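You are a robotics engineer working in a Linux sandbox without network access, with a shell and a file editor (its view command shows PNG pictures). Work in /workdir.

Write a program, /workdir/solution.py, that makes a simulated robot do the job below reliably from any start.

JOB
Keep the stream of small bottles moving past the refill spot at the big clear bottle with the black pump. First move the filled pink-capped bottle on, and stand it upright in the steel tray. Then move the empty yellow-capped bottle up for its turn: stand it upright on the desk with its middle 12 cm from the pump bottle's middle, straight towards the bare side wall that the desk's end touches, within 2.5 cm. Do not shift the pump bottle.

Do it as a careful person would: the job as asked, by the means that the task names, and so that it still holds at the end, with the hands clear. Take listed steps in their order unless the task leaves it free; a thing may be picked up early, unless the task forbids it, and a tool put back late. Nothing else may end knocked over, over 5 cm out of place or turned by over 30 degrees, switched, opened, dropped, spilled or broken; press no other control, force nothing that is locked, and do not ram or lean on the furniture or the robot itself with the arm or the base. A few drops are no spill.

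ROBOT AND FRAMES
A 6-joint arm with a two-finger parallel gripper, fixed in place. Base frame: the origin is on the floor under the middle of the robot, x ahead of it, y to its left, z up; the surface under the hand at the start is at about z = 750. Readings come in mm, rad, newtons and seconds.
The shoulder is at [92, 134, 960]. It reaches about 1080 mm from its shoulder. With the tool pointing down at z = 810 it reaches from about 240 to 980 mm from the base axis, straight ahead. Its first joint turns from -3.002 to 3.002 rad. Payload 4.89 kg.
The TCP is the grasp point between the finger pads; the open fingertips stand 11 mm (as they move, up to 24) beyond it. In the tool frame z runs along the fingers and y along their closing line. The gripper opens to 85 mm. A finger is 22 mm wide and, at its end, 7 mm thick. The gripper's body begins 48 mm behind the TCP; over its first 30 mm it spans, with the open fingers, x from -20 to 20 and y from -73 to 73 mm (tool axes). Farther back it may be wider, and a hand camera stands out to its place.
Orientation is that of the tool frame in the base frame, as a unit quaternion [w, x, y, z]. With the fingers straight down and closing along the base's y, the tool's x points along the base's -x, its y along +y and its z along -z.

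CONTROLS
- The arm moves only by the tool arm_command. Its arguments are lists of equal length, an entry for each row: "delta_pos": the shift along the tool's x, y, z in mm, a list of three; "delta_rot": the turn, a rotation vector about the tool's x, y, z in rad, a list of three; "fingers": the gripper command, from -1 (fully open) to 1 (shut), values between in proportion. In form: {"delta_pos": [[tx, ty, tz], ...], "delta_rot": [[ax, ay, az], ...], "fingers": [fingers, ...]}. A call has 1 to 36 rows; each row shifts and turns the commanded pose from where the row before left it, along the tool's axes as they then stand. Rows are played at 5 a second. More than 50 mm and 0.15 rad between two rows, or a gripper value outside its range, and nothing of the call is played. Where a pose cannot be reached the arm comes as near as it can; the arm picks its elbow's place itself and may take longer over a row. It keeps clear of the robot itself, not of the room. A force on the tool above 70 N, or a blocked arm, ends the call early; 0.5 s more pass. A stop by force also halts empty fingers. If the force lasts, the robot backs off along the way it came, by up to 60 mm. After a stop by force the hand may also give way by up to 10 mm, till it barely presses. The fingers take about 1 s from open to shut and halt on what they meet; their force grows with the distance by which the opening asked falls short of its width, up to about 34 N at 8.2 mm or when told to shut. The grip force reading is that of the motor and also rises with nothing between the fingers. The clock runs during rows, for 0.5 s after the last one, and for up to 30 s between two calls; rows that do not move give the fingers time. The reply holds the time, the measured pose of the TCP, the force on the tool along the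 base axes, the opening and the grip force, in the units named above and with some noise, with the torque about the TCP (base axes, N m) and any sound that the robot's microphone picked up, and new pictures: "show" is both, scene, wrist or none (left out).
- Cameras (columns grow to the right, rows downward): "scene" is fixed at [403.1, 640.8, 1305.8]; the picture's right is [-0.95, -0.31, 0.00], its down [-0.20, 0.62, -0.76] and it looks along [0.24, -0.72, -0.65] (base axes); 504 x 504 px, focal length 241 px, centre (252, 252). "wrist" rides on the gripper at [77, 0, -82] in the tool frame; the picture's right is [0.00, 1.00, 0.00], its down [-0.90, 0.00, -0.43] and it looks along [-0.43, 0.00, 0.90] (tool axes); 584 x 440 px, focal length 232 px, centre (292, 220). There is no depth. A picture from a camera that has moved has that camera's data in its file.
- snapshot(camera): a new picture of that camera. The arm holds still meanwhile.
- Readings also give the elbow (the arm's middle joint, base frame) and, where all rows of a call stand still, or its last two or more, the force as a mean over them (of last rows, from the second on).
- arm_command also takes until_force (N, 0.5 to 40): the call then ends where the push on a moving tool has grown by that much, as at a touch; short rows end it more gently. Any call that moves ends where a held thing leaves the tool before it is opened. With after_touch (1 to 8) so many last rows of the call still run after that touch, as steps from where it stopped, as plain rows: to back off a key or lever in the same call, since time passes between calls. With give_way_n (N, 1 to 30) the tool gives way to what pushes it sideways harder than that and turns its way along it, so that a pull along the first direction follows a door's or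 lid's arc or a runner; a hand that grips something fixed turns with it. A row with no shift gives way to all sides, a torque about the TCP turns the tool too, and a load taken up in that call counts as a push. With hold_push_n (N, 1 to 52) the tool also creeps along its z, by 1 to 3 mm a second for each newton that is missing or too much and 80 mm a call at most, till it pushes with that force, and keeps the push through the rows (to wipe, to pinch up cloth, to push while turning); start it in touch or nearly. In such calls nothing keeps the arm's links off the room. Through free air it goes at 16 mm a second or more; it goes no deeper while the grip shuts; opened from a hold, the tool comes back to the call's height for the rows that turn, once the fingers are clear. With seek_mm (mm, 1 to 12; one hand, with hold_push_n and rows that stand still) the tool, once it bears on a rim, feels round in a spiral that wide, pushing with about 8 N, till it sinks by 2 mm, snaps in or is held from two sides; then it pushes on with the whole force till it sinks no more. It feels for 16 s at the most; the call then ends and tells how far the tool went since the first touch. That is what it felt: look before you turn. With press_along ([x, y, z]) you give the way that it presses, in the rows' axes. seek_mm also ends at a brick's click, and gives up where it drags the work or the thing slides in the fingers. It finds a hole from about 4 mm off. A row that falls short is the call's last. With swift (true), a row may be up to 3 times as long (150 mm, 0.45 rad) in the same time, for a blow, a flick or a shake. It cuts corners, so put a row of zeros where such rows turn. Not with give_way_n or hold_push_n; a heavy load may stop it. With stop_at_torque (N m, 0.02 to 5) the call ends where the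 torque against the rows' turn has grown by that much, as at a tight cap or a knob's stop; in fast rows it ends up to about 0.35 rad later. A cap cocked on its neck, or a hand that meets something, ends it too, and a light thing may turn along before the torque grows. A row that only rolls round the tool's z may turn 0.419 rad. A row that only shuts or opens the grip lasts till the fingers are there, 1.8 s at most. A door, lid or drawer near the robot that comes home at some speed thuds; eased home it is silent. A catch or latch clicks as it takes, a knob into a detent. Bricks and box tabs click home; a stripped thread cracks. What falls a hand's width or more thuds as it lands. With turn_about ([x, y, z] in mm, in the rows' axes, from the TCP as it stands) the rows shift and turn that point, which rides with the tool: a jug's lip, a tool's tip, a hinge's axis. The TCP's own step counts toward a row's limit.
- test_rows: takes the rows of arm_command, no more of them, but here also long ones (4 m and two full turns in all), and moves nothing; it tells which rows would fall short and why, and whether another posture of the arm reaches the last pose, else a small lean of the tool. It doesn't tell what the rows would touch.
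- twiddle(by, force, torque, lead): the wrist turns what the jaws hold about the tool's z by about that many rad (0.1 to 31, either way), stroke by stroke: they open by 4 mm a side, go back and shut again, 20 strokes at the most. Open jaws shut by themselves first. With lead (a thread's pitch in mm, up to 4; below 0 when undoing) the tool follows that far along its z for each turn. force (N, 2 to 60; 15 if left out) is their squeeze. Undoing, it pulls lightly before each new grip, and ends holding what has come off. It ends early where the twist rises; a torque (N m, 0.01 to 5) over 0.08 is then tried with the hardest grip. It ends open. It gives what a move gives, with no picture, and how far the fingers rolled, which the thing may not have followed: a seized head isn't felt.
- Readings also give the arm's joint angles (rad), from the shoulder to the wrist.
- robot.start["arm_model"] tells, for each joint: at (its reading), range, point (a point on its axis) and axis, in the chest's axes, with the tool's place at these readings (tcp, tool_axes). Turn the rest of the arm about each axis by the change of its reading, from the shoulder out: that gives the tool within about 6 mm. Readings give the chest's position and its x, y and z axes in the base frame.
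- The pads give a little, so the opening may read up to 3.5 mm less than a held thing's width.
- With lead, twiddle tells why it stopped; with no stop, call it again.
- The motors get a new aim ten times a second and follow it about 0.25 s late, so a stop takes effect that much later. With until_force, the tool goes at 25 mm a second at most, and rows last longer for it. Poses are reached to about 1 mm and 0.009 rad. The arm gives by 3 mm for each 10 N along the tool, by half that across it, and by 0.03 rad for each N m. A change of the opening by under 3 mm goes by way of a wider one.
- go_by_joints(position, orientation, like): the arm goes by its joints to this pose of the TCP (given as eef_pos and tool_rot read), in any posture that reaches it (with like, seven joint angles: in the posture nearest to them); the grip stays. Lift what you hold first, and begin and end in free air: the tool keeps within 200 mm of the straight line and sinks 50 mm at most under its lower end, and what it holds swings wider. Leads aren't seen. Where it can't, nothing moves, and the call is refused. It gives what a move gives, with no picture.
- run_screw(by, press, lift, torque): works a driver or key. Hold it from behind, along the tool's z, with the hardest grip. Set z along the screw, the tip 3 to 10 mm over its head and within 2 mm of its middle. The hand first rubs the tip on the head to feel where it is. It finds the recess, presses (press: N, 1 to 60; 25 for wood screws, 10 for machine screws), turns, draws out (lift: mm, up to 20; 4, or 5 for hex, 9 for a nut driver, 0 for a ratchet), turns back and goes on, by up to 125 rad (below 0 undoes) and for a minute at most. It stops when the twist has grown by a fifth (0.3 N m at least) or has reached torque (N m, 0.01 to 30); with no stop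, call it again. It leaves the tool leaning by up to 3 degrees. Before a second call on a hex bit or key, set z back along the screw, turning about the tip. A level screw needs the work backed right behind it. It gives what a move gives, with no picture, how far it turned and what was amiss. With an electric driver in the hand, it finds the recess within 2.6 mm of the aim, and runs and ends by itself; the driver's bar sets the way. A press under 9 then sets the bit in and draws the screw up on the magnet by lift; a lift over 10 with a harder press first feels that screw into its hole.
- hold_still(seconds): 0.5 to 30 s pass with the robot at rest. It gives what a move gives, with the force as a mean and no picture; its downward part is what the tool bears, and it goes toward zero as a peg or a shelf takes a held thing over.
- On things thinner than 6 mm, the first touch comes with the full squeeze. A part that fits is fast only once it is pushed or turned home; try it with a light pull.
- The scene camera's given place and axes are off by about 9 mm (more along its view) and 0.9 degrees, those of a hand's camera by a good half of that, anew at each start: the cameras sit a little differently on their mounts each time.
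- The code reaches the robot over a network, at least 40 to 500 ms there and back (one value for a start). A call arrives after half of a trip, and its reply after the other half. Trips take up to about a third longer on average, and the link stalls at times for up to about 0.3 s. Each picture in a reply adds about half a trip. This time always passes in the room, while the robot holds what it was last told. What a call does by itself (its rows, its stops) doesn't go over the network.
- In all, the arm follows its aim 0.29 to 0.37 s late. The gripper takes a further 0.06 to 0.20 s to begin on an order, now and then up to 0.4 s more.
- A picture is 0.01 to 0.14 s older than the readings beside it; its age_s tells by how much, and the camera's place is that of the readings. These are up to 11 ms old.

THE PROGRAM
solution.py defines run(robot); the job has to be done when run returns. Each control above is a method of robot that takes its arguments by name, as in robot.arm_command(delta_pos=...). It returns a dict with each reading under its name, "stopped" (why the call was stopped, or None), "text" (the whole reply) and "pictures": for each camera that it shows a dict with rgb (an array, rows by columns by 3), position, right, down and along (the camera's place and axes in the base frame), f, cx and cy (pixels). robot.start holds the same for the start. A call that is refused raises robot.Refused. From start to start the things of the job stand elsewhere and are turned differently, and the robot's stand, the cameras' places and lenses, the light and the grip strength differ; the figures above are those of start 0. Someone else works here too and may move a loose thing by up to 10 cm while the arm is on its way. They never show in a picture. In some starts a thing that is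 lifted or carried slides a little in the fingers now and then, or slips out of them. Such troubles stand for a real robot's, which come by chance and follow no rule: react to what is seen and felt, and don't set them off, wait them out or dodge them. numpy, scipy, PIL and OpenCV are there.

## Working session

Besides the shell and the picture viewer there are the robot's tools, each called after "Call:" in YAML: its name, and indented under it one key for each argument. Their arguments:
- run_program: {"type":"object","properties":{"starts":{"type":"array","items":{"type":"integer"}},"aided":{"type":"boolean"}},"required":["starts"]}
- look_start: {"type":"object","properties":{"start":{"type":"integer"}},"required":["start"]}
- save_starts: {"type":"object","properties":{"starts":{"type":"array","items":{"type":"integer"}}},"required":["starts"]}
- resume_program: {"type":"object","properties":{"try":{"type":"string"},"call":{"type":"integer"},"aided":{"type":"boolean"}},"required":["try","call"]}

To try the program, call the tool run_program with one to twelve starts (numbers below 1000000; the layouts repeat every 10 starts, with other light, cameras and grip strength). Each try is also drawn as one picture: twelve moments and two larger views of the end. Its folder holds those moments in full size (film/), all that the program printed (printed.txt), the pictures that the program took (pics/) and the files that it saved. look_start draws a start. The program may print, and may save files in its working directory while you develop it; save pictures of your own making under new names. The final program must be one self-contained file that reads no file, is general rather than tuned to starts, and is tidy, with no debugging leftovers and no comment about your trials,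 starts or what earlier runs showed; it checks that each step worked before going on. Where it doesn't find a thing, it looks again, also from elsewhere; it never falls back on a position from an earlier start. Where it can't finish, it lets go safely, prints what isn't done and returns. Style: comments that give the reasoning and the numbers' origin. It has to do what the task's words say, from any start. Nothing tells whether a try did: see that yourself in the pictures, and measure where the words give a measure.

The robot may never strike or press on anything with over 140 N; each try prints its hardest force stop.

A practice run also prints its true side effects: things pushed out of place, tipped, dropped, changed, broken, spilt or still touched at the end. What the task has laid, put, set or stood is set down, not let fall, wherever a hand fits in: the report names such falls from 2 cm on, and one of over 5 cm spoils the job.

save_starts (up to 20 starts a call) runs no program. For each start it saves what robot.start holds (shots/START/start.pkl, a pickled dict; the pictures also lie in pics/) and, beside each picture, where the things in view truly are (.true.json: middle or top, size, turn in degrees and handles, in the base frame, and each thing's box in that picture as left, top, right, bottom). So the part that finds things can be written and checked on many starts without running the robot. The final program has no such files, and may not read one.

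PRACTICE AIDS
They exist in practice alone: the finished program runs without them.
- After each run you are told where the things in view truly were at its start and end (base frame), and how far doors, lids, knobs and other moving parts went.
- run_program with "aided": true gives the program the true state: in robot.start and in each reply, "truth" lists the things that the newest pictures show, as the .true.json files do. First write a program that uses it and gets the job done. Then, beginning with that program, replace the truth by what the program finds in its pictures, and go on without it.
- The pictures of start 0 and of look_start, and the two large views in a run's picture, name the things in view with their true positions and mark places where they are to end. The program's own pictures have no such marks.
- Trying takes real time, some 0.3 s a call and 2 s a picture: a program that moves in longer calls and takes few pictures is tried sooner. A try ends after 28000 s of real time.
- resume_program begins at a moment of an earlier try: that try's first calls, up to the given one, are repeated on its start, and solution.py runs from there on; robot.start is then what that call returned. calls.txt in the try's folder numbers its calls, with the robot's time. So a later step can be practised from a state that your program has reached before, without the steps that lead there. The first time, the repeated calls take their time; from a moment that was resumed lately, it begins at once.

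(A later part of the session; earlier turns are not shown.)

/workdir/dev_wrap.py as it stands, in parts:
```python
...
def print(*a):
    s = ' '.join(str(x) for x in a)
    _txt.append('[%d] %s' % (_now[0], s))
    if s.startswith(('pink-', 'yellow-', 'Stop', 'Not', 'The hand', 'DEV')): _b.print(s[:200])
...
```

Call:
run_program:
  starts: [1110,2221,3332,4443,5554,6665,7776,8887,9998,11109]

```text
start 1110: the program ran to its end; ended at 118 s after 72 calls; force stops 0; side effects: none; picture: runs/021_start1110/film.png
truly, at the start (base frame, mm): pink-capped travel bottle middle [700.0, -111.0, 790.0], turned -90.0 degrees; steel tray top [800.0, 119.0, 753.0], turned -2.0 degrees; tall yellow-capped travel bottle middle [600.0, -497.0, 797.0], turned -79.0 degrees; desk top top [860.0, -20.0, 750.0], turned -90.0 degrees; lens solution bottle middle [858.0, -277.0, 856.0], turned -83.0 degrees; pink flip lid middle [700.0, -111.0, 837.0], turned to -0.0 degrees (shut 0.0, open 150.0); bottle cap middle [700.0, -111.0, 824.0], turned -90.0 degrees; steel tray middle [800.0, 119.0, 759.0], turned 0.0 degrees
truly, at the end (base frame, mm): pink-capped travel bottle middle [801.0, 118.0, 794.0], turned -72.0 degrees; steel tray top [800.0, 119.0, 753.0], turned -2.0 degrees; tall yellow-capped travel bottle middle [854.0, -397.0, 797.0], turned 2.0 degrees; desk top top [860.0, -20.0, 750.0], turned -90.0 degrees; lens solution bottle middle [858.0, -277.0, 856.0], turned -83.0 degrees; pump head middle [858.0, -275.0, 998.0], slid to -0.0 (shut 0.0, open 13.0); screw pump middle [858.0, -277.0, 865.0], turned -83.0 degrees
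truly, parts that move: pink flip lid turns from 0 (shut) to 150 (open) degrees: -0 at the start, -0 to -0 on the way, -0 at the end; pump head slides from 0 (shut) to 13 (open) mm: -0 at the start, -0 to -0 on the way, -0 at the end; yellow flip lid turns from 0 (shut) to 150 (open) degrees: -0 at the start, -0 to -0 on the way, -0 at the end
Both bottles stand in their places.

start 2221: the program ran to its end; ended at 118 s after 72 calls; force stops 0; side effects: none; picture: runs/021_start2221/film.png
truly, at the start (base frame, mm): pink-capped travel bottle middle [728.0, 70.0, 790.0], turned -90.0 degrees; steel tray top [828.0, 300.0, 753.0], turned -2.0 degrees; tall yellow-capped travel bottle middle [697.0, -203.0, 797.0], turned 21.0 degrees; desk top top [960.0, -20.0, 750.0], turned -90.0 degrees; lens solution bottle middle [886.0, -96.0, 856.0], turned -83.0 degrees; pink flip lid middle [728.0, 70.0, 837.0], turned to -0.0 degrees (shut 0.0, open 150.0); bottle cap middle [728.0, 70.0, 824.0], turned -90.0 degrees; yellow flip lid middle [697.0, -203.0, 850.0], turned to -0.0 degrees (shut 0.0, open 150.0); bottle cap middle [697.0, -203.0, 837.0], turned 21.0 degrees; screw pump middle [886.0, -96.0, 865.0], turned -83.0 degrees; steel tray middle [828.0, 300.0, 759.0], turned 0.0 degrees
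truly, at the end (base frame, mm): pink-capped travel bottle middle [827.0, 294.0, 794.0], turned -84.0 degrees; steel tray top [828.0, 300.0, 753.0], turned -2.0 degrees; tall yellow-capped travel bottle middle [886.0, -214.0, 797.0], turned 79.0 degrees; desk top top [960.0, -20.0, 750.0], turned -90.0 degrees; lens solution bottle middle [886.0, -96.0, 856.0], turned -83.0 degrees
truly, parts that move: pink flip lid turns from 0 (shut) to 150 (open) degrees: -0 at the start, -0 to -0 on the way, -0 at the end; yellow flip lid turns from 0 (shut) to 150 (open) degrees: -0 at the start, -0 to -0 on the way, -0 at the end; pump head slides from 0 (shut) to 13 (open) mm: -0 at the start, -0 to -0 on the way, -0 at the end; top desk drawer slides from 0 (shut) to 390 (open) mm: 0 at the start, 0 to 0 on the way, 0 at the end
Both bottles stand in their places.

start 3332: the program ran to its end; ended at 128 s after 72 calls; force stops 0; side effects: none; picture: runs/021_start3332/film.png
truly, at the start (base frame, mm): pink-capped travel bottle middle [750.0, 188.0, 790.0], turned -90.0 degrees; steel tray top [850.0, 418.0, 753.0], turned -2.0 degrees; tall yellow-capped travel bottle middle [688.0, -88.0, 797.0], turned 161.0 degrees; desk top top [910.0, 30.0, 750.0], turned -90.0 degrees; lens solution bottle middle [908.0, 22.0, 856.0], turned -83.0 degrees; yellow flip lid middle [688.0, -88.0, 850.0], turned to -0.0 degrees (shut 0.0, open 150.0); bottle cap middle [688.0, -88.0, 837.0], turned 161.0 degrees; pink flip lid middle [750.0, 188.0, 837.0], turned to -0.0 degrees (shut 0.0, open 150.0); bottle cap middle [750.0, 188.0, 824.0], turned -90.0 degrees; pump head middle [908.0, 24.0, 998.0], slid to -0.0 (shut 0.0, open 13.0); screw pump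 middle [908.0, 22.0, 865.0], turned -83.0 degrees
truly, at the end (base frame, mm): pink-capped travel bottle middle [855.0, 419.0, 794.0], turned -79.0 degrees; steel tray top [850.0, 418.0, 753.0], turned -2.0 degrees; tall yellow-capped travel bottle middle [910.0, -96.0, 797.0], turned -163.0 degrees; desk top top [910.0, 30.0, 750.0], turned -90.0 degrees; lens solution bottle middle [908.0, 22.0, 856.0], turned -83.0 degrees
truly, parts that move: yellow flip lid turns from 0 (shut) to 150 (open) degrees: -0 at the start, -0 to -0 on the way, -0 at the end; pink flip lid turns from 0 (shut) to 150 (open) degrees: -0 at the start, -0 to -0 on the way, -0 at the end; pump head slides from 0 (shut) to 13 (open) mm: -0 at the start, -0 to -0 on the way, -0 at the end; top desk drawer slides from 0 (shut) to 390 (open) mm: 0 at the start, 0 to 0 on the way, 0 at the end; middle desk drawer slides from 0 (shut) to 390 (open) mm: 0 at the start, 0 to 0 on the way, 0 at the end
Both bottles stand in their places.

start 4443: the program ran to its end; ended at 133 s after 72 calls; force stops 0; side effects: none; picture: runs/021_start4443/film.png
truly, at the start (base frame, mm): pink-capped travel bottle middle [782.0, 120.0, 790.0], turned -90.0 degrees; steel tray top [882.0, 350.0, 753.0], turned -2.0 degrees; tall yellow-capped travel bottle middle [653.0, -80.0, 797.0], turned 124.0 degrees; lens solution bottle middle [940.0, -46.0, 856.0], turned -83.0 degrees; yellow flip lid middle [653.0, -80.0, 850.0], turned to -0.0 degrees (shut 0.0, open 150.0); bottle cap middle [653.0, -80.0, 837.0], turned 124.0 degrees
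truly, at the end (base frame, mm): pink-capped travel bottle middle [880.0, 345.0, 794.0], turned -78.0 degrees; steel tray top [882.0, 350.0, 753.0], turned -2.0 degrees; tall yellow-capped travel bottle middle [940.0, -166.0, 797.0], turned 163.0 degrees; desk top top [910.0, 30.0, 750.0], turned -90.0 degrees; lens solution bottle middle [940.0, -46.0, 856.0], turned -83.0 degrees
truly, parts that move: yellow flip lid turns from 0 (shut) to 150 (open) degrees: -0 at the start, -0 to -0 on the way, -0 at the end; pink flip lid turns from 0 (shut) to 150 (open) degrees: -0 at the start, -0 to -0 on the way, -0 at the end; pump head slides from 0 (shut) to 13 (open) mm: -0 at the start, -0 to -0 on the way, -0 at the end; top desk drawer slides from 0 (shut) to 390 (open) mm: 0 at the start, 0 to 0 on the way, 0 at the end
Both bottles stand in their places.

start 5554: the program ran to its end; ended at 122 s after 72 calls; force stops 0; side effects: none; picture: runs/021_start5554/film.png
truly, at the start (base frame, mm): pink-capped travel bottle middle [700.0, -93.0, 790.0], turned -90.0 degrees; steel tray top [800.0, 137.0, 753.0], turned -2.0 degrees; tall yellow-capped travel bottle middle [584.0, -384.0, 797.0], turned -13.0 degrees; desk top top [860.0, -20.0, 750.0], turned -90.0 degrees; lens solution bottle middle [858.0, -259.0, 856.0], turned -83.0 degrees; pink flip lid middle [700.0, -93.0, 837.0], turned to -0.0 degrees (shut 0.0, open 150.0); bottle cap middle [700.0, -93.0, 824.0], turned -90.0 degrees; yellow flip lid middle [584.0, -384.0, 850.0], turned to -0.0 degrees (shut 0.0, open 150.0); bottle cap middle [584.0, -384.0, 837.0], turned -13.0 degrees; screw pump middle [858.0, -259.0, 865.0], turned -83.0 degrees
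truly, at the end (base frame, mm): pink-capped travel bottle middle [795.0, 134.0, 794.0], turned -68.0 degrees; steel tray top [800.0, 137.0, 753.0], turned -2.0 degrees; tall yellow-capped travel bottle middle [856.0, -376.0, 797.0], turned 41.0 degrees; desk top top [860.0, -20.0, 750.0], turned -90.0 degrees; lens solution bottle middle [858.0, -259.0, 856.0], turned -83.0 degrees; pump head middle [858.0, -257.0, 998.0], slid to -0.0 (shut 0.0, open 13.0); screw pump middle [858.0, -259.0, 865.0], turned -83.0 degrees
truly, parts that move: pink flip lid turns from 0 (shut) to 150 (open) degrees: -0 at the start, -0 to -0 on the way, -0 at the end; yellow flip lid turns from 0 (shut) to 150 (open) degrees: -0 at the start, -0 to -0 on the way, -0 at the end; pump head slides from 0 (shut) to 13 (open) mm: -0 at the start, -0 to -0 on the way, -0 at the end
Both bottles stand in their places.

start 6665: the program ran to its end; ended at 118 s after 72 calls; force stops 0; side effects: none; picture: runs/021_start6665/film.png
truly, at the start (base frame, mm): pink-capped travel bottle middle [814.0, 120.0, 790.0], turned -90.0 degrees; steel tray top [914.0, 350.0, 753.0], turned -2.0 degrees; tall yellow-capped travel bottle middle [743.0, -220.0, 797.0], turned 61.0 degrees; desk top top [910.0, 30.0, 750.0], turned -90.0 degrees; lens solution bottle middle [972.0, -46.0, 856.0], turned -83.0 degrees
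truly, at the end (base frame, mm): pink-capped travel bottle middle [917.0, 345.0, 794.0], turned -78.0 degrees; steel tray top [914.0, 350.0, 753.0], turned -2.0 degrees; tall yellow-capped travel bottle middle [967.0, -168.0, 797.0], turned 106.0 degrees; desk top top [910.0, 30.0, 750.0], turned -90.0 degrees; lens solution bottle middle [972.0, -46.0, 856.0], turned -83.0 degrees
truly, parts that move: yellow flip lid turns from 0 (shut) to 150 (open) degrees: -0 at the start, -0 to -0 on the way, -0 at the end; pink flip lid turns from 0 (shut) to 150 (open) degrees: -0 at the start, -0 to -0 on the way, -0 at the end; pump head slides from 0 (shut) to 13 (open) mm: -0 at the start, -0 to -0 on the way, -0 at the end; top desk drawer slides from 0 (shut) to 390 (open) mm: 0 at the start, 0 to 0 on the way, 0 at the end
Both bottles stand in their places.

start 7776: the program ran to its end; ended at 121 s after 72 calls; force stops 0; side effects: none; picture: runs/021_start7776/film.png
truly, at the start (base frame, mm): pink-capped travel bottle middle [750.0, 87.0, 790.0], turned -90.0 degrees; steel tray top [850.0, 317.0, 753.0], turned -2.0 degrees; tall yellow-capped travel bottle middle [699.0, -253.0, 797.0], turned 162.0 degrees; desk top top [910.0, -70.0, 750.0], turned -90.0 degrees; lens solution bottle middle [908.0, -79.0, 856.0], turned -83.0 degrees; yellow flip lid middle [699.0, -253.0, 850.0], turned to -0.0 degrees (shut 0.0, open 150.0); bottle cap middle [699.0, -253.0, 837.0], turned 162.0 degrees
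truly, at the end (base frame, mm): pink-capped travel bottle middle [852.0, 315.0, 794.0], turned -77.0 degrees; steel tray top [850.0, 317.0, 753.0], turned -2.0 degrees; tall yellow-capped travel bottle middle [912.0, -199.0, 797.0], turned -151.0 degrees; desk top top [910.0, -70.0, 750.0], turned -90.0 degrees; lens solution bottle middle [908.0, -79.0, 856.0], turned -83.0 degrees
truly, parts that move: yellow flip lid turns from 0 (shut) to 150 (open) degrees: -0 at the start, -0 to -0 on the way, -0 at the end; pink flip lid turns from 0 (shut) to 150 (open) degrees: -0 at the start, -0 to -0 on the way, -0 at the end; pump head slides from 0 (shut) to 13 (open) mm: -0 at the start, -0 to -0 on the way, -0 at the end; top desk drawer slides from 0 (shut) to 390 (open) mm: 0 at the start, 0 to 0 on the way, 0 at the end; middle desk drawer slides from 0 (shut) to 390 (open) mm: 0 at the start, 0 to 0 on the way, 0 at the end
Both bottles stand in their places.

start 8887: the program ran to its end; ended at 135 s after 72 calls; force stops 0; side effects: none; picture: runs/021_start8887/film.png
truly, at the start (base frame, mm): pink-capped travel bottle middle [800.0, -104.0, 790.0], turned -90.0 degrees; steel tray top [900.0, 126.0, 753.0], turned -2.0 degrees; tall yellow-capped travel bottle middle [696.0, -291.0, 797.0], turned 42.0 degrees; desk top top [960.0, -20.0, 750.0], turned -90.0 degrees; lens solution bottle middle [958.0, -270.0, 856.0], turned -83.0 degrees; yellow flip lid middle [696.0, -291.0, 850.0], turned to -0.0 degrees (shut 0.0, open 150.0); bottle cap middle [696.0, -291.0, 837.0], turned 42.0 degrees; pink flip lid middle [800.0, -104.0, 837.0], turned to -0.0 degrees (shut 0.0, open 150.0); bottle cap middle [800.0, -104.0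, 824.0], turned -90.0 degrees; pump head middle [958.0, -268.0, 998.0], slid to -0.0 (shut 0.0, open 13.0); screw pump middle [958.0, -270.0, 865.0], turned -83.0 degrees
truly, at the end (base frame, mm): pink-capped travel bottle middle [899.0, 124.0, 794.0], turned -75.0 degrees; steel tray top [900.0, 126.0, 753.0], turned -2.0 degrees; tall yellow-capped travel bottle middle [960.0, -390.0, 797.0], turned 73.0 degrees; desk top top [960.0, -20.0, 750.0], turned -90.0 degrees; lens solution bottle middle [958.0, -270.0, 856.0], turned -83.0 degrees
truly, parts that move: yellow flip lid turns from 0 (shut) to 150 (open) degrees: -0 at the start, -0 to -0 on the way, -0 at the end; pink flip lid turns from 0 (shut) to 150 (open) degrees: -0 at the start, -0 to -0 on the way, -0 at the end; pump head slides from 0 (shut) to 13 (open) mm: -0 at the start, -0 to -0 on the way, -0 at the end
Both bottles stand in their places.

start 9998: the program ran to its end; ended at 130 s after 72 calls; force stops 0; side effects: none; picture: runs/021_start9998/film.png
truly, at the start (base frame, mm): pink-capped travel bottle middle [700.0, 80.0, 790.0], turned -90.0 degrees; steel tray top [800.0, 310.0, 753.0], turned -2.0 degrees; tall yellow-capped travel bottle middle [663.0, -371.0, 797.0], turned 3.0 degrees; desk top top [860.0, 30.0, 750.0], turned -90.0 degrees; lens solution bottle middle [858.0, -86.0, 856.0], turned -83.0 degrees; pink flip lid middle [700.0, 80.0, 837.0], turned to -0.0 degrees (shut 0.0, open 150.0); screw pump middle [858.0, -86.0, 865.0], turned -83.0 degrees; pump head middle [858.0, -84.0, 998.0], slid to -0.0 (shut 0.0, open 13.0); bottle cap middle [700.0, 80.0, 824.0], turned -90.0 degrees; yellow flip lid middle [663.0, -371.0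, 850.0], turned to -0.0 degrees (shut 0.0, open 150.0); bottle cap middle [663.0, -371.0, 837.0], turned 3.0 degrees
truly, at the end (base frame, mm): pink-capped travel bottle middle [800.0, 310.0, 794.0], turned -80.0 degrees; steel tray top [800.0, 310.0, 753.0], turned -2.0 degrees; tall yellow-capped travel bottle middle [860.0, -205.0, 797.0], turned 59.0 degrees; desk top top [860.0, 30.0, 750.0], turned -90.0 degrees; lens solution bottle middle [858.0, -86.0, 856.0], turned -83.0 degrees; pump head middle [858.0, -84.0, 998.0], slid to -0.0 (shut 0.0, open 13.0)
truly, parts that move: pink flip lid turns from 0 (shut) to 150 (open) degrees: -0 at the start, -0 to -0 on the way, -0 at the end; pump head slides from 0 (shut) to 13 (open) mm: -0 at the start, -0 to -0 on the way, -0 at the end; yellow flip lid turns from 0 (shut) to 150 (open) degrees: -0 at the start, -0 to -0 on the way, -0 at the end; top desk drawer slides from 0 (shut) to 390 (open) mm: 0 at the start, 0 to 0 on the way, 0 at the end
Both bottles stand in their places.

start 11109: the program ran to its end; ended at 137 s after 72 calls; force stops 0; side effects: none; picture: runs/021_start11109/film.png
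truly, at the start (base frame, mm): pink-capped travel bottle middle [832.0, 20.0, 790.0], turned -90.0 degrees; steel tray top [932.0, 250.0, 753.0], turned -2.0 degrees; tall yellow-capped travel bottle middle [778.0, -419.0, 797.0], turned -121.0 degrees; desk top top [960.0, -70.0, 750.0], turned -90.0 degrees; lens solution bottle middle [990.0, -146.0, 856.0], turned -83.0 degrees; bottle cap middle [778.0, -419.0, 837.0], turned -121.0 degrees
truly, at the end (base frame, mm): pink-capped travel bottle middle [931.0, 248.0, 794.0], turned -77.0 degrees; steel tray top [932.0, 250.0, 753.0], turned -2.0 degrees; tall yellow-capped travel bottle middle [990.0, -267.0, 797.0], turned -63.0 degrees; desk top top [960.0, -70.0, 750.0], turned -90.0 degrees; lens solution bottle middle [990.0, -146.0, 856.0], turned -83.0 degrees
truly, parts that move: pink flip lid turns from 0 (shut) to 150 (open) degrees: -0 at the start, -0 to -0 on the way, -0 at the end; pump head slides from 0 (shut) to 13 (open) mm: -0 at the start, -0 to -0 on the way, -0 at the end; yellow flip lid turns from 0 (shut) to 150 (open) degrees: -0 at the start, -0 to -0 on the way, -0 at the end; top desk drawer slides from 0 (shut) to 390 (open) mm: 0 at the start, 0 to 0 on the way, 0 at the end
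Both bottles stand in their places.
```

View /workdir/runs/021_start6665/film.png

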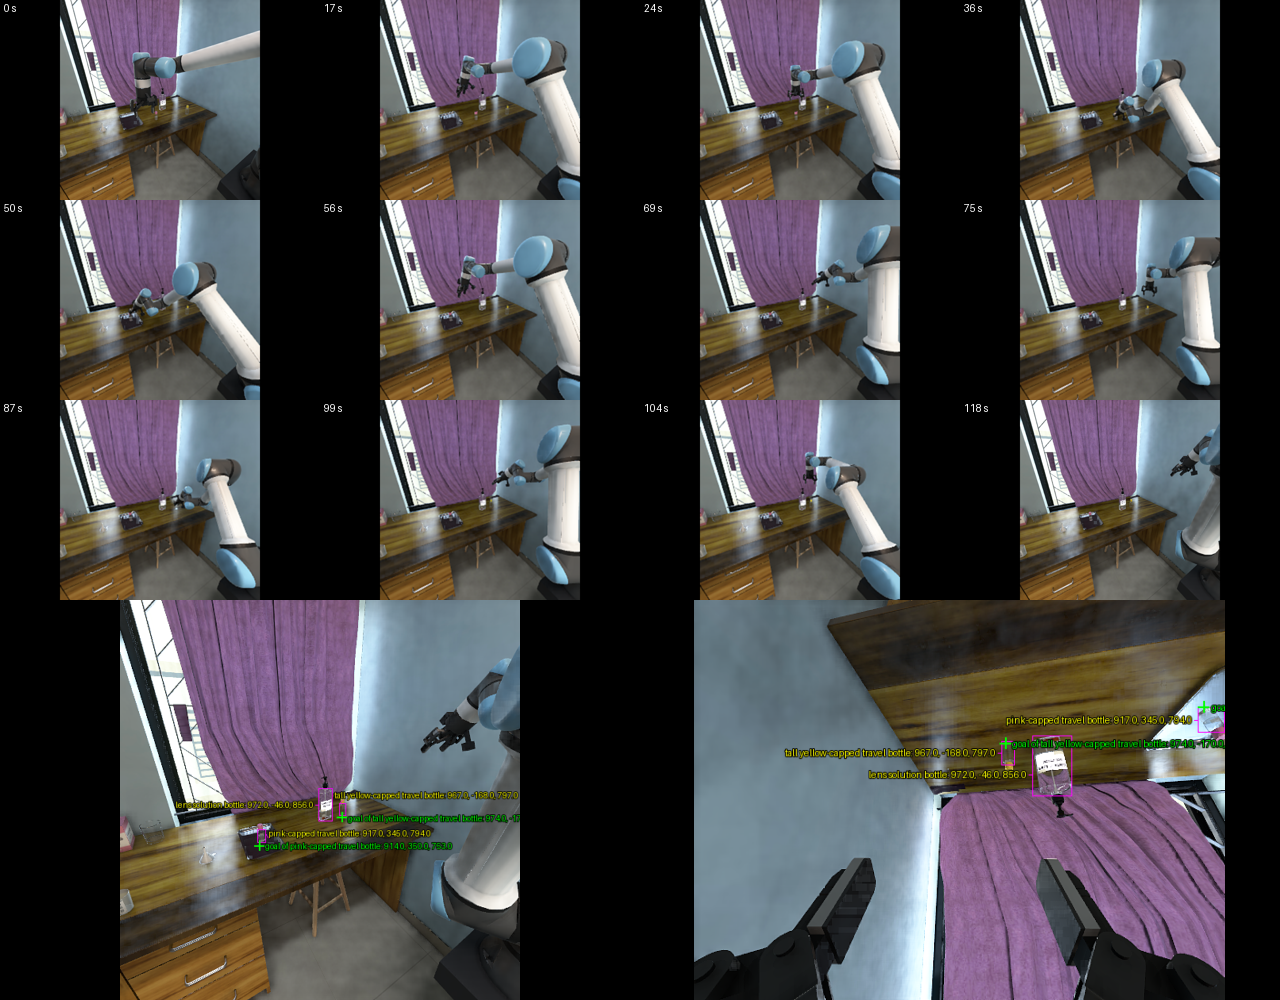

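Call:
run_program:
  starts: [120470,233581,347692,451703,565814,679925,783036,897147,901258,15369,26480,37597]

```text
start 120470: the program ran to its end; ended at 123 s after 72 calls; force stops 0; side effects: none; picture: runs/022_start120470/film.png
truly, at the start (base frame, mm): pink-capped travel bottle middle [700.0, -111.0, 790.0], turned -90.0 degrees; steel tray top [800.0, 119.0, 753.0], turned -2.0 degrees; tall yellow-capped travel bottle middle [600.0, -497.0, 797.0], turned -79.0 degrees; desk top top [860.0, -20.0, 750.0], turned -90.0 degrees; lens solution bottle middle [858.0, -277.0, 856.0], turned -83.0 degrees; pink flip lid middle [700.0, -111.0, 837.0], turned to -0.0 degrees (shut 0.0, open 150.0); bottle cap middle [700.0, -111.0, 824.0], turned -90.0 degrees; yellow flip lid middle [600.0, -497.0, 850.0], turned to -0.0 degrees (shut 0.0, open 150.0); bottle cap middle [600.0, -497.0, 837.0], turned -79.0 degrees; pump head middle [858.0, -275.0, 998.0], slid to -0.0 (shut 0.0, open 13.0); screw pump middle [858.0, -277.0, 865.0], turned -83.0 degrees
truly, at the end (base frame, mm): pink-capped travel bottle middle [800.0, 117.0, 794.0], turned -72.0 degrees; steel tray top [800.0, 119.0, 753.0], turned -2.0 degrees; tall yellow-capped travel bottle middle [861.0, -395.0, 797.0], turned 10.0 degrees; desk top top [860.0, -20.0, 750.0], turned -90.0 degrees; lens solution bottle middle [858.0, -277.0, 856.0], turned -83.0 degrees; pump head middle [858.0, -275.0, 998.0], slid to -0.0 (shut 0.0, open 13.0); screw pump middle [858.0, -277.0, 865.0], turned -83.0 degrees
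truly, parts that move: pink flip lid turns from 0 (shut) to 150 (open) degrees: -0 at the start, -0 to -0 on the way, -0 at the end; yellow flip lid turns from 0 (shut) to 150 (open) degrees: -0 at the start, -0 to -0 on the way, -0 at the end; pump head slides from 0 (shut) to 13 (open) mm: -0 at the start, -0 to -0 on the way, -0 at the end
Both bottles stand in their places.

start 233581: the program ran to its end; ended at 120 s after 72 calls; force stops 0; side effects: none; picture: runs/022_start233581/film.png
truly, at the start (base frame, mm): pink-capped travel bottle middle [728.0, 70.0, 790.0], turned -90.0 degrees; steel tray top [828.0, 300.0, 753.0], turned -2.0 degrees; tall yellow-capped travel bottle middle [697.0, -203.0, 797.0], turned 21.0 degrees; desk top top [960.0, -20.0, 750.0], turned -90.0 degrees; lens solution bottle middle [886.0, -96.0, 856.0], turned -83.0 degrees
truly, at the end (base frame, mm): pink-capped travel bottle middle [829.0, 298.0, 794.0], turned -77.0 degrees; steel tray top [828.0, 300.0, 753.0], turned -2.0 degrees; tall yellow-capped travel bottle middle [887.0, -215.0, 797.0], turned 69.0 degrees; desk top top [960.0, -20.0, 750.0], turned -90.0 degrees; lens solution bottle middle [886.0, -96.0, 856.0], turned -83.0 degrees
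truly, parts that move: yellow flip lid turns from 0 (shut) to 150 (open) degrees: -0 at the start, -0 to -0 on the way, -0 at the end; pink flip lid turns from 0 (shut) to 150 (open) degrees: -0 at the start, -0 to -0 on the way, -0 at the end; pump head slides from 0 (shut) to 13 (open) mm: -0 at the start, -0 to -0 on the way, -0 at the end
Both bottles stand in their places.

start 347692: the program ran to its end; ended at 128 s after 72 calls; force stops 0; side effects: none; picture: runs/022_start347692/film.png
truly, at the start (base frame, mm): pink-capped travel bottle middle [750.0, 188.0, 790.0], turned -90.0 degrees; steel tray top [850.0, 418.0, 753.0], turned -2.0 degrees; tall yellow-capped travel bottle middle [688.0, -88.0, 797.0], turned 161.0 degrees; desk top top [910.0, 30.0, 750.0], turned -90.0 degrees; lens solution bottle middle [908.0, 22.0, 856.0], turned -83.0 degrees; yellow flip lid middle [688.0, -88.0, 850.0], turned to -0.0 degrees (shut 0.0, open 150.0); bottle cap middle [688.0, -88.0, 837.0], turned 161.0 degrees
truly, at the end (base frame, mm): pink-capped travel bottle middle [844.0, 418.0, 794.0], turned -78.0 degrees; steel tray top [850.0, 418.0, 753.0], turned -2.0 degrees; tall yellow-capped travel bottle middle [908.0, -98.0, 797.0], turned -163.0 degrees; desk top top [910.0, 30.0, 750.0], turned -90.0 degrees; lens solution bottle middle [908.0, 22.0, 856.0], turned -83.0 degrees
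truly, parts that move: yellow flip lid turns from 0 (shut) to 150 (open) degrees: -0 at the start, -0 to -0 on the way, -0 at the end; pink flip lid turns from 0 (shut) to 150 (open) degrees: -0 at the start, -0 to -0 on the way, -0 at the end; pump head slides from 0 (shut) to 13 (open) mm: -0 at the start, -0 to -0 on the way, -0 at the end; middle desk drawer slides from 0 (shut) to 390 (open) mm: 0 at the start, 0 to 0 on the way, 0 at the end
Both bottles stand in their places.

start 451703: the program ran to its end; ended at 122 s after 72 calls; force stops 0; side effects: none; picture: runs/022_start451703/film.png
truly, at the start (base frame, mm): pink-capped travel bottle middle [782.0, 120.0, 790.0], turned -90.0 degrees; steel tray top [882.0, 350.0, 753.0], turned -2.0 degrees; tall yellow-capped travel bottle middle [653.0, -80.0, 797.0], turned 124.0 degrees; desk top top [910.0, 30.0, 750.0], turned -90.0 degrees; lens solution bottle middle [940.0, -46.0, 856.0], turned -83.0 degrees; pink flip lid middle [782.0, 120.0, 837.0], turned to -0.0 degrees (shut 0.0, open 150.0); bottle cap middle [782.0, 120.0, 824.0], turned -90.0 degrees; yellow flip lid middle [653.0, -80.0, 850.0], turned to -0.0 degrees (shut 0.0, open 150.0); bottle cap middle [653.0, -80.0, 837.0], turned 124.0 degrees
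truly, at the end (base frame, mm): pink-capped travel bottle middle [879.0, 345.0, 794.0], turned -81.0 degrees; steel tray top [882.0, 350.0, 753.0], turned -2.0 degrees; tall yellow-capped travel bottle middle [938.0, -169.0, 797.0], turned 161.0 degrees; desk top top [910.0, 30.0, 750.0], turned -90.0 degrees; lens solution bottle middle [940.0, -46.0, 856.0], turned -83.0 degrees
truly, parts that move: pink flip lid turns from 0 (shut) to 150 (open) degrees: -0 at the start, -0 to -0 on the way, -0 at the end; yellow flip lid turns from 0 (shut) to 150 (open) degrees: -0 at the start, -0 to -0 on the way, -0 at the end; pump head slides from 0 (shut) to 13 (open) mm: -0 at the start, -0 to -0 on the way, -0 at the end
Both bottles stand in their places.

start 565814: the program ran to its end; ended at 121 s after 72 calls; force stops 0; side effects: none; picture: runs/022_start565814/film.png
truly, at the start (base frame, mm): pink-capped travel bottle middle [700.0, -93.0, 790.0], turned -90.0 degrees; steel tray top [800.0, 137.0, 753.0], turned -2.0 degrees; tall yellow-capped travel bottle middle [584.0, -384.0, 797.0], turned -13.0 degrees; desk top top [860.0, -20.0, 750.0], turned -90.0 degrees; lens solution bottle middle [858.0, -259.0, 856.0], turned -83.0 degrees; pink flip lid middle [700.0, -93.0, 837.0], turned to -0.0 degrees (shut 0.0, open 150.0); steel tray middle [800.0, 137.0, 759.0], turned 0.0 degrees; bottle cap middle [700.0, -93.0, 824.0], turned -90.0 degrees
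truly, at the end (base frame, mm): pink-capped travel bottle middle [798.0, 139.0, 794.0], turned -68.0 degrees; steel tray top [800.0, 137.0, 753.0], turned -2.0 degrees; tall yellow-capped travel bottle middle [855.0, -377.0, 797.0], turned 32.0 degrees; desk top top [860.0, -20.0, 750.0], turned -90.0 degrees; lens solution bottle middle [858.0, -259.0, 856.0], turned -83.0 degrees; pump head middle [858.0, -257.0, 998.0], slid to -0.0 (shut 0.0, open 13.0); screw pump middle [858.0, -259.0, 865.0], turned -83.0 degrees
truly, parts that move: pink flip lid turns from 0 (shut) to 150 (open) degrees: -0 at the start, -0 to -0 on the way, -0 at the end; yellow flip lid turns from 0 (shut) to 150 (open) degrees: -0 at the start, -0 to -0 on the way, -0 at the end; pump head slides from 0 (shut) to 13 (open) mm: -0 at the start, -0 to -0 on the way, -0 at the end
Both bottles stand in their places.

start 679925: the program ran to its end; ended at 123 s after 72 calls; force stops 0; side effects: none; picture: runs/022_start679925/film.png
truly, at the start (base frame, mm): pink-capped travel bottle middle [814.0, 120.0, 790.0], turned -90.0 degrees; steel tray top [914.0, 350.0, 753.0], turned -2.0 degrees; tall yellow-capped travel bottle middle [743.0, -220.0, 797.0], turned 61.0 degrees; desk top top [910.0, 30.0, 750.0], turned -90.0 degrees; lens solution bottle middle [972.0, -46.0, 856.0], turned -83.0 degrees
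truly, at the end (base frame, mm): pink-capped travel bottle middle [912.0, 347.0, 794.0], turned -82.0 degrees; steel tray top [914.0, 350.0, 753.0], turned -2.0 degrees; tall yellow-capped travel bottle middle [971.0, -167.0, 797.0], turned 106.0 degrees; desk top top [910.0, 30.0, 750.0], turned -90.0 degrees; lens solution bottle middle [972.0, -46.0, 856.0], turned -83.0 degrees
truly, parts that move: yellow flip lid turns from 0 (shut) to 150 (open) degrees: -0 at the start, -0 to -0 on the way, -0 at the end; pink flip lid turns from 0 (shut) to 150 (open) degrees: -0 at the start, -0 to -0 on the way, -0 at the end; pump head slides from 0 (shut) to 13 (open) mm: -0 at the start, -0 to -0 on the way, -0 at the end; top desk drawer slides from 0 (shut) to 390 (open) mm: 0 at the start, 0 to 0 on the way, 0 at the end
Both bottles stand in their places.

start 783036: the program ran to its end; ended at 146 s after 72 calls; force stops 0; side effects: none; picture: runs/022_start783036/film.png
truly, at the start (base frame, mm): pink-capped travel bottle middle [750.0, 87.0, 790.0], turned -90.0 degrees; steel tray top [850.0, 317.0, 753.0], turned -2.0 degrees; tall yellow-capped travel bottle middle [699.0, -253.0, 797.0], turned 162.0 degrees; desk top top [910.0, -70.0, 750.0], turned -90.0 degrees; lens solution bottle middle [908.0, -79.0, 856.0], turned -83.0 degrees; pink flip lid middle [750.0, 87.0, 837.0], turned to -0.0 degrees (shut 0.0, open 150.0); bottle cap middle [750.0, 87.0, 824.0], turned -90.0 degrees; pump head middle [908.0, -77.0, 998.0], slid to -0.0 (shut 0.0, open 13.0); screw pump middle [908.0, -79.0, 865.0], turned -83.0 degrees; yellow flip lid middle [699.0, -253.0, 850.0], turned to -0.0 degrees (shut 0.0, open 150.0); bottle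 cap middle [699.0, -253.0, 837.0], turned 162.0 degrees
truly, at the end (base frame, mm): pink-capped travel bottle middle [842.0, 313.0, 794.0], turned -83.0 degrees; steel tray top [850.0, 317.0, 753.0], turned -2.0 degrees; tall yellow-capped travel bottle middle [905.0, -200.0, 797.0], turned -151.0 degrees; desk top top [910.0, -70.0, 750.0], turned -90.0 degrees; lens solution bottle middle [908.0, -79.0, 856.0], turned -83.0 degrees
truly, parts that move: pink flip lid turns from 0 (shut) to 150 (open) degrees: -0 at the start, -0 to -0 on the way, -0 at the end; pump head slides from 0 (shut) to 13 (open) mm: -0 at the start, -0 to -0 on the way, -0 at the end; yellow flip lid turns from 0 (shut) to 150 (open) degrees: -0 at the start, -0 to -0 on the way, -0 at the end; top desk drawer slides from 0 (shut) to 390 (open) mm: 0 at the start, 0 to 0 on the way, 0 at the end; middle desk drawer slides from 0 (shut) to 390 (open) mm: 0 at the start, 0 to 0 on the way, 0 at the end
Both bottles stand in their places.

start 897147: the program ran to its end; ended at 126 s after 72 calls; force stops 0; side effects: none; picture: runs/022_start897147/film.png
truly, at the start (base frame, mm): pink-capped travel bottle middle [800.0, -104.0, 790.0], turned -90.0 degrees; steel tray top [900.0, 126.0, 753.0], turned -2.0 degrees; tall yellow-capped travel bottle middle [696.0, -291.0, 797.0], turned 42.0 degrees; desk top top [960.0, -20.0, 750.0], turned -90.0 degrees; lens solution bottle middle [958.0, -270.0, 856.0], turned -83.0 degrees; steel tray middle [900.0, 126.0, 759.0], turned 0.0 degrees; yellow flip lid middle [696.0, -291.0, 850.0], turned to -0.0 degrees (shut 0.0, open 150.0); bottle cap middle [696.0, -291.0, 837.0], turned 42.0 degrees
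truly, at the end (base frame, mm): pink-capped travel bottle middle [906.0, 126.0, 794.0], turned -73.0 degrees; steel tray top [900.0, 126.0, 753.0], turned -2.0 degrees; tall yellow-capped travel bottle middle [959.0, -390.0, 797.0], turned 73.0 degrees; desk top top [960.0, -20.0, 750.0], turned -90.0 degrees; lens solution bottle middle [958.0, -270.0, 856.0], turned -83.0 degrees
truly, parts that move: yellow flip lid turns from 0 (shut) to 150 (open) degrees: -0 at the start, -0 to -0 on the way, -0 at the end; pink flip lid turns from 0 (shut) to 150 (open) degrees: -0 at the start, -0 to -0 on the way, -0 at the end; pump head slides from 0 (shut) to 13 (open) mm: -0 at the start, -0 to -0 on the way, -0 at the end
Both bottles stand in their places.

start 901258: the program ran to its end; ended at 121 s after 72 calls; force stops 0; side effects: none; picture: runs/022_start901258/film.png
truly, at the start (base frame, mm): pink-capped travel bottle middle [700.0, 80.0, 790.0], turned -90.0 degrees; steel tray top [800.0, 310.0, 753.0], turned -2.0 degrees; tall yellow-capped travel bottle middle [663.0, -371.0, 797.0], turned 3.0 degrees; desk top top [860.0, 30.0, 750.0], turned -90.0 degrees; lens solution bottle middle [858.0, -86.0, 856.0], turned -83.0 degrees; pink flip lid middle [700.0, 80.0, 837.0], turned to -0.0 degrees (shut 0.0, open 150.0); bottle cap middle [700.0, 80.0, 824.0], turned -90.0 degrees; screw pump middle [858.0, -86.0, 865.0], turned -83.0 degrees; steel tray middle [800.0, 310.0, 759.0], turned 0.0 degrees
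truly, at the end (base frame, mm): pink-capped travel bottle middle [801.0, 310.0, 794.0], turned -75.0 degrees; steel tray top [800.0, 310.0, 753.0], turned -2.0 degrees; tall yellow-capped travel bottle middle [857.0, -205.0, 797.0], turned 60.0 degrees; desk top top [860.0, 30.0, 750.0], turned -90.0 degrees; lens solution bottle middle [858.0, -86.0, 856.0], turned -83.0 degrees; pump head middle [858.0, -84.0, 998.0], slid to -0.0 (shut 0.0, open 13.0)
truly, parts that move: pink flip lid turns from 0 (shut) to 150 (open) degrees: -0 at the start, -0 to -0 on the way, -0 at the end; pump head slides from 0 (shut) to 13 (open) mm: -0 at the start, -0 to -0 on the way, -0 at the end; yellow flip lid turns from 0 (shut) to 150 (open) degrees: -0 at the start, -0 to -0 on the way, -0 at the end; top desk drawer slides from 0 (shut) to 390 (open) mm: 0 at the start, 0 to 0 on the way, 0 at the end
Both bottles stand in their places.

start 15369: the program ran to its end; ended at 128 s after 72 calls; force stops 0; side effects: none; picture: runs/022_start15369/film.png
truly, at the start (base frame, mm): pink-capped travel bottle middle [832.0, 20.0, 790.0], turned -90.0 degrees; steel tray top [932.0, 250.0, 753.0], turned -2.0 degrees; tall yellow-capped travel bottle middle [778.0, -419.0, 797.0], turned -121.0 degrees; desk top top [960.0, -70.0, 750.0], turned -90.0 degrees; lens solution bottle middle [990.0, -146.0, 856.0], turned -83.0 degrees; bottle cap middle [778.0, -419.0, 837.0], turned -121.0 degrees
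truly, at the end (base frame, mm): pink-capped travel bottle middle [930.0, 245.0, 794.0], turned -77.0 degrees; steel tray top [932.0, 250.0, 753.0], turned -2.0 degrees; tall yellow-capped travel bottle middle [990.0, -266.0, 797.0], turned -63.0 degrees; desk top top [960.0, -70.0, 750.0], turned -90.0 degrees; lens solution bottle middle [990.0, -146.0, 856.0], turned -83.0 degrees
truly, parts that move: pink flip lid turns from 0 (shut) to 150 (open) degrees: -0 at the start, -0 to -0 on the way, -0 at the end; pump head slides from 0 (shut) to 13 (open) mm: -0 at the start, -0 to -0 on the way, -0 at the end; yellow flip lid turns from 0 (shut) to 150 (open) degrees: -0 at the start, -0 to -0 on the way, -0 at the end; top desk drawer slides from 0 (shut) to 390 (open) mm: 0 at the start, 0 to 0 on the way, 0 at the end
Both bottles stand in their places.

start 26480: the program ran to its end; ended at 140 s after 72 calls; force stops 0; side effects: none; picture: runs/022_start26480/film.png
truly, at the start (base frame, mm): pink-capped travel bottle middle [700.0, -111.0, 790.0], turned -90.0 degrees; steel tray top [800.0, 119.0, 753.0], turned -2.0 degrees; tall yellow-capped travel bottle middle [600.0, -497.0, 797.0], turned -79.0 degrees; desk top top [860.0, -20.0, 750.0], turned -90.0 degrees; lens solution bottle middle [858.0, -277.0, 856.0], turned -83.0 degrees; pink flip lid middle [700.0, -111.0, 837.0], turned to -0.0 degrees (shut 0.0, open 150.0); bottle cap middle [700.0, -111.0, 824.0], turned -90.0 degrees; steel tray middle [800.0, 119.0, 759.0], turned 0.0 degrees
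truly, at the end (base frame, mm): pink-capped travel bottle middle [799.0, 119.0, 794.0], turned -73.0 degrees; steel tray top [800.0, 119.0, 753.0], turned -2.0 degrees; tall yellow-capped travel bottle middle [859.0, -396.0, 797.0], turned 10.0 degrees; desk top top [860.0, -20.0, 750.0], turned -90.0 degrees; lens solution bottle middle [858.0, -277.0, 856.0], turned -83.0 degrees; pump head middle [858.0, -275.0, 998.0], slid to -0.0 (shut 0.0, open 13.0); screw pump middle [858.0, -277.0, 865.0], turned -83.0 degrees
truly, parts that move: pink flip lid turns from 0 (shut) to 150 (open) degrees: -0 at the start, -0 to -0 on the way, -0 at the end; pump head slides from 0 (shut) to 13 (open) mm: -0 at the start, -0 to -0 on the way, -0 at the end; yellow flip lid turns from 0 (shut) to 150 (open) degrees: -0 at the start, -0 to -0 on the way, -0 at the end
Both bottles stand in their places.

start 37597: the program ran to its end; ended at 118 s after 72 calls; force stops 0; side effects: none; picture: runs/022_start37597/film.png
truly, at the start (base frame, mm): pink-capped travel bottle middle [800.0, -104.0, 790.0], turned -90.0 degrees; steel tray top [900.0, 126.0, 753.0], turned -2.0 degrees; tall yellow-capped travel bottle middle [696.0, -291.0, 797.0], turned 42.0 degrees; desk top top [960.0, -20.0, 750.0], turned -90.0 degrees; lens solution bottle middle [958.0, -270.0, 856.0], turned -83.0 degrees; pink flip lid middle [800.0, -104.0, 837.0], turned to -0.0 degrees (shut 0.0, open 150.0); bottle cap middle [800.0, -104.0, 824.0], turned -90.0 degrees
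truly, at the end (base frame, mm): pink-capped travel bottle middle [897.0, 125.0, 794.0], turned -74.0 degrees; steel tray top [900.0, 126.0, 753.0], turned -2.0 degrees; tall yellow-capped travel bottle middle [959.0, -390.0, 797.0], turned 74.0 degrees; desk top top [960.0, -20.0, 750.0], turned -90.0 degrees; lens solution bottle middle [958.0, -270.0, 856.0], turned -83.0 degrees
truly, parts that move: pink flip lid turns from 0 (shut) to 150 (open) degrees: -0 at the start, -0 to -0 on the way, -0 at the end; yellow flip lid turns from 0 (shut) to 150 (open) degrees: -0 at the start, -0 to -0 on the way, -0 at the end; pump head slides from 0 (shut) to 13 (open) mm: -0 at the start, -0 to -0 on the way, -0 at the end
Both bottles stand in their places.
```

```bash
cd /workdir && md5sum solution.py && awk 'length>120' solution.py | wc -l && python - <<'EOF'
import ast,re
s=open('solution.py').read(); t=ast.parse(s)
names=[n.name for n in ast.walk(t) if isinstance(n,(ast.FunctionDef,ast.ClassDef))]+[x.id for n in t.body if isinstance(n,ast.Assign) for x in ast.walk(n.targets[0]) if isinstance(x,ast.Name)]
print('unused:',[n for n in names if len(re.findall(r'\b'+n+r'\b',s))<2])
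print('imports:',[ast.unparse(n) for n in t.body if isinstance(n,(ast.Import,ast.ImportFrom))])
EOF
grep -nE "print\(|open\(|truth" solution.py; cat runs/02[12]_start*/printed.txt | sort | uniq -c
```

```text
f140108b97444570148608309c4b663d  solution.py
0
unused: ['run']
imports: ['from dataclasses import dataclass', 'from itertools import combinations, product', 'import cv2', 'import numpy as np', 'from scipy.optimize import least_squares', 'from scipy.spatial.transform import Rotation']
991:                print(f"{bottle.name}: {reason}")
1021:        print("Both bottles stand in their places.")
1023:        print(f"Stopped: {reason}.")
1024:        print("Not done:", ", ".join(f"placing the {name}" for name in sorted(job.undone)) or "the last check")
1028:            print(f"The hand could not be taken clear: {reason}.")
     22 Both bottles stand in their places.
```

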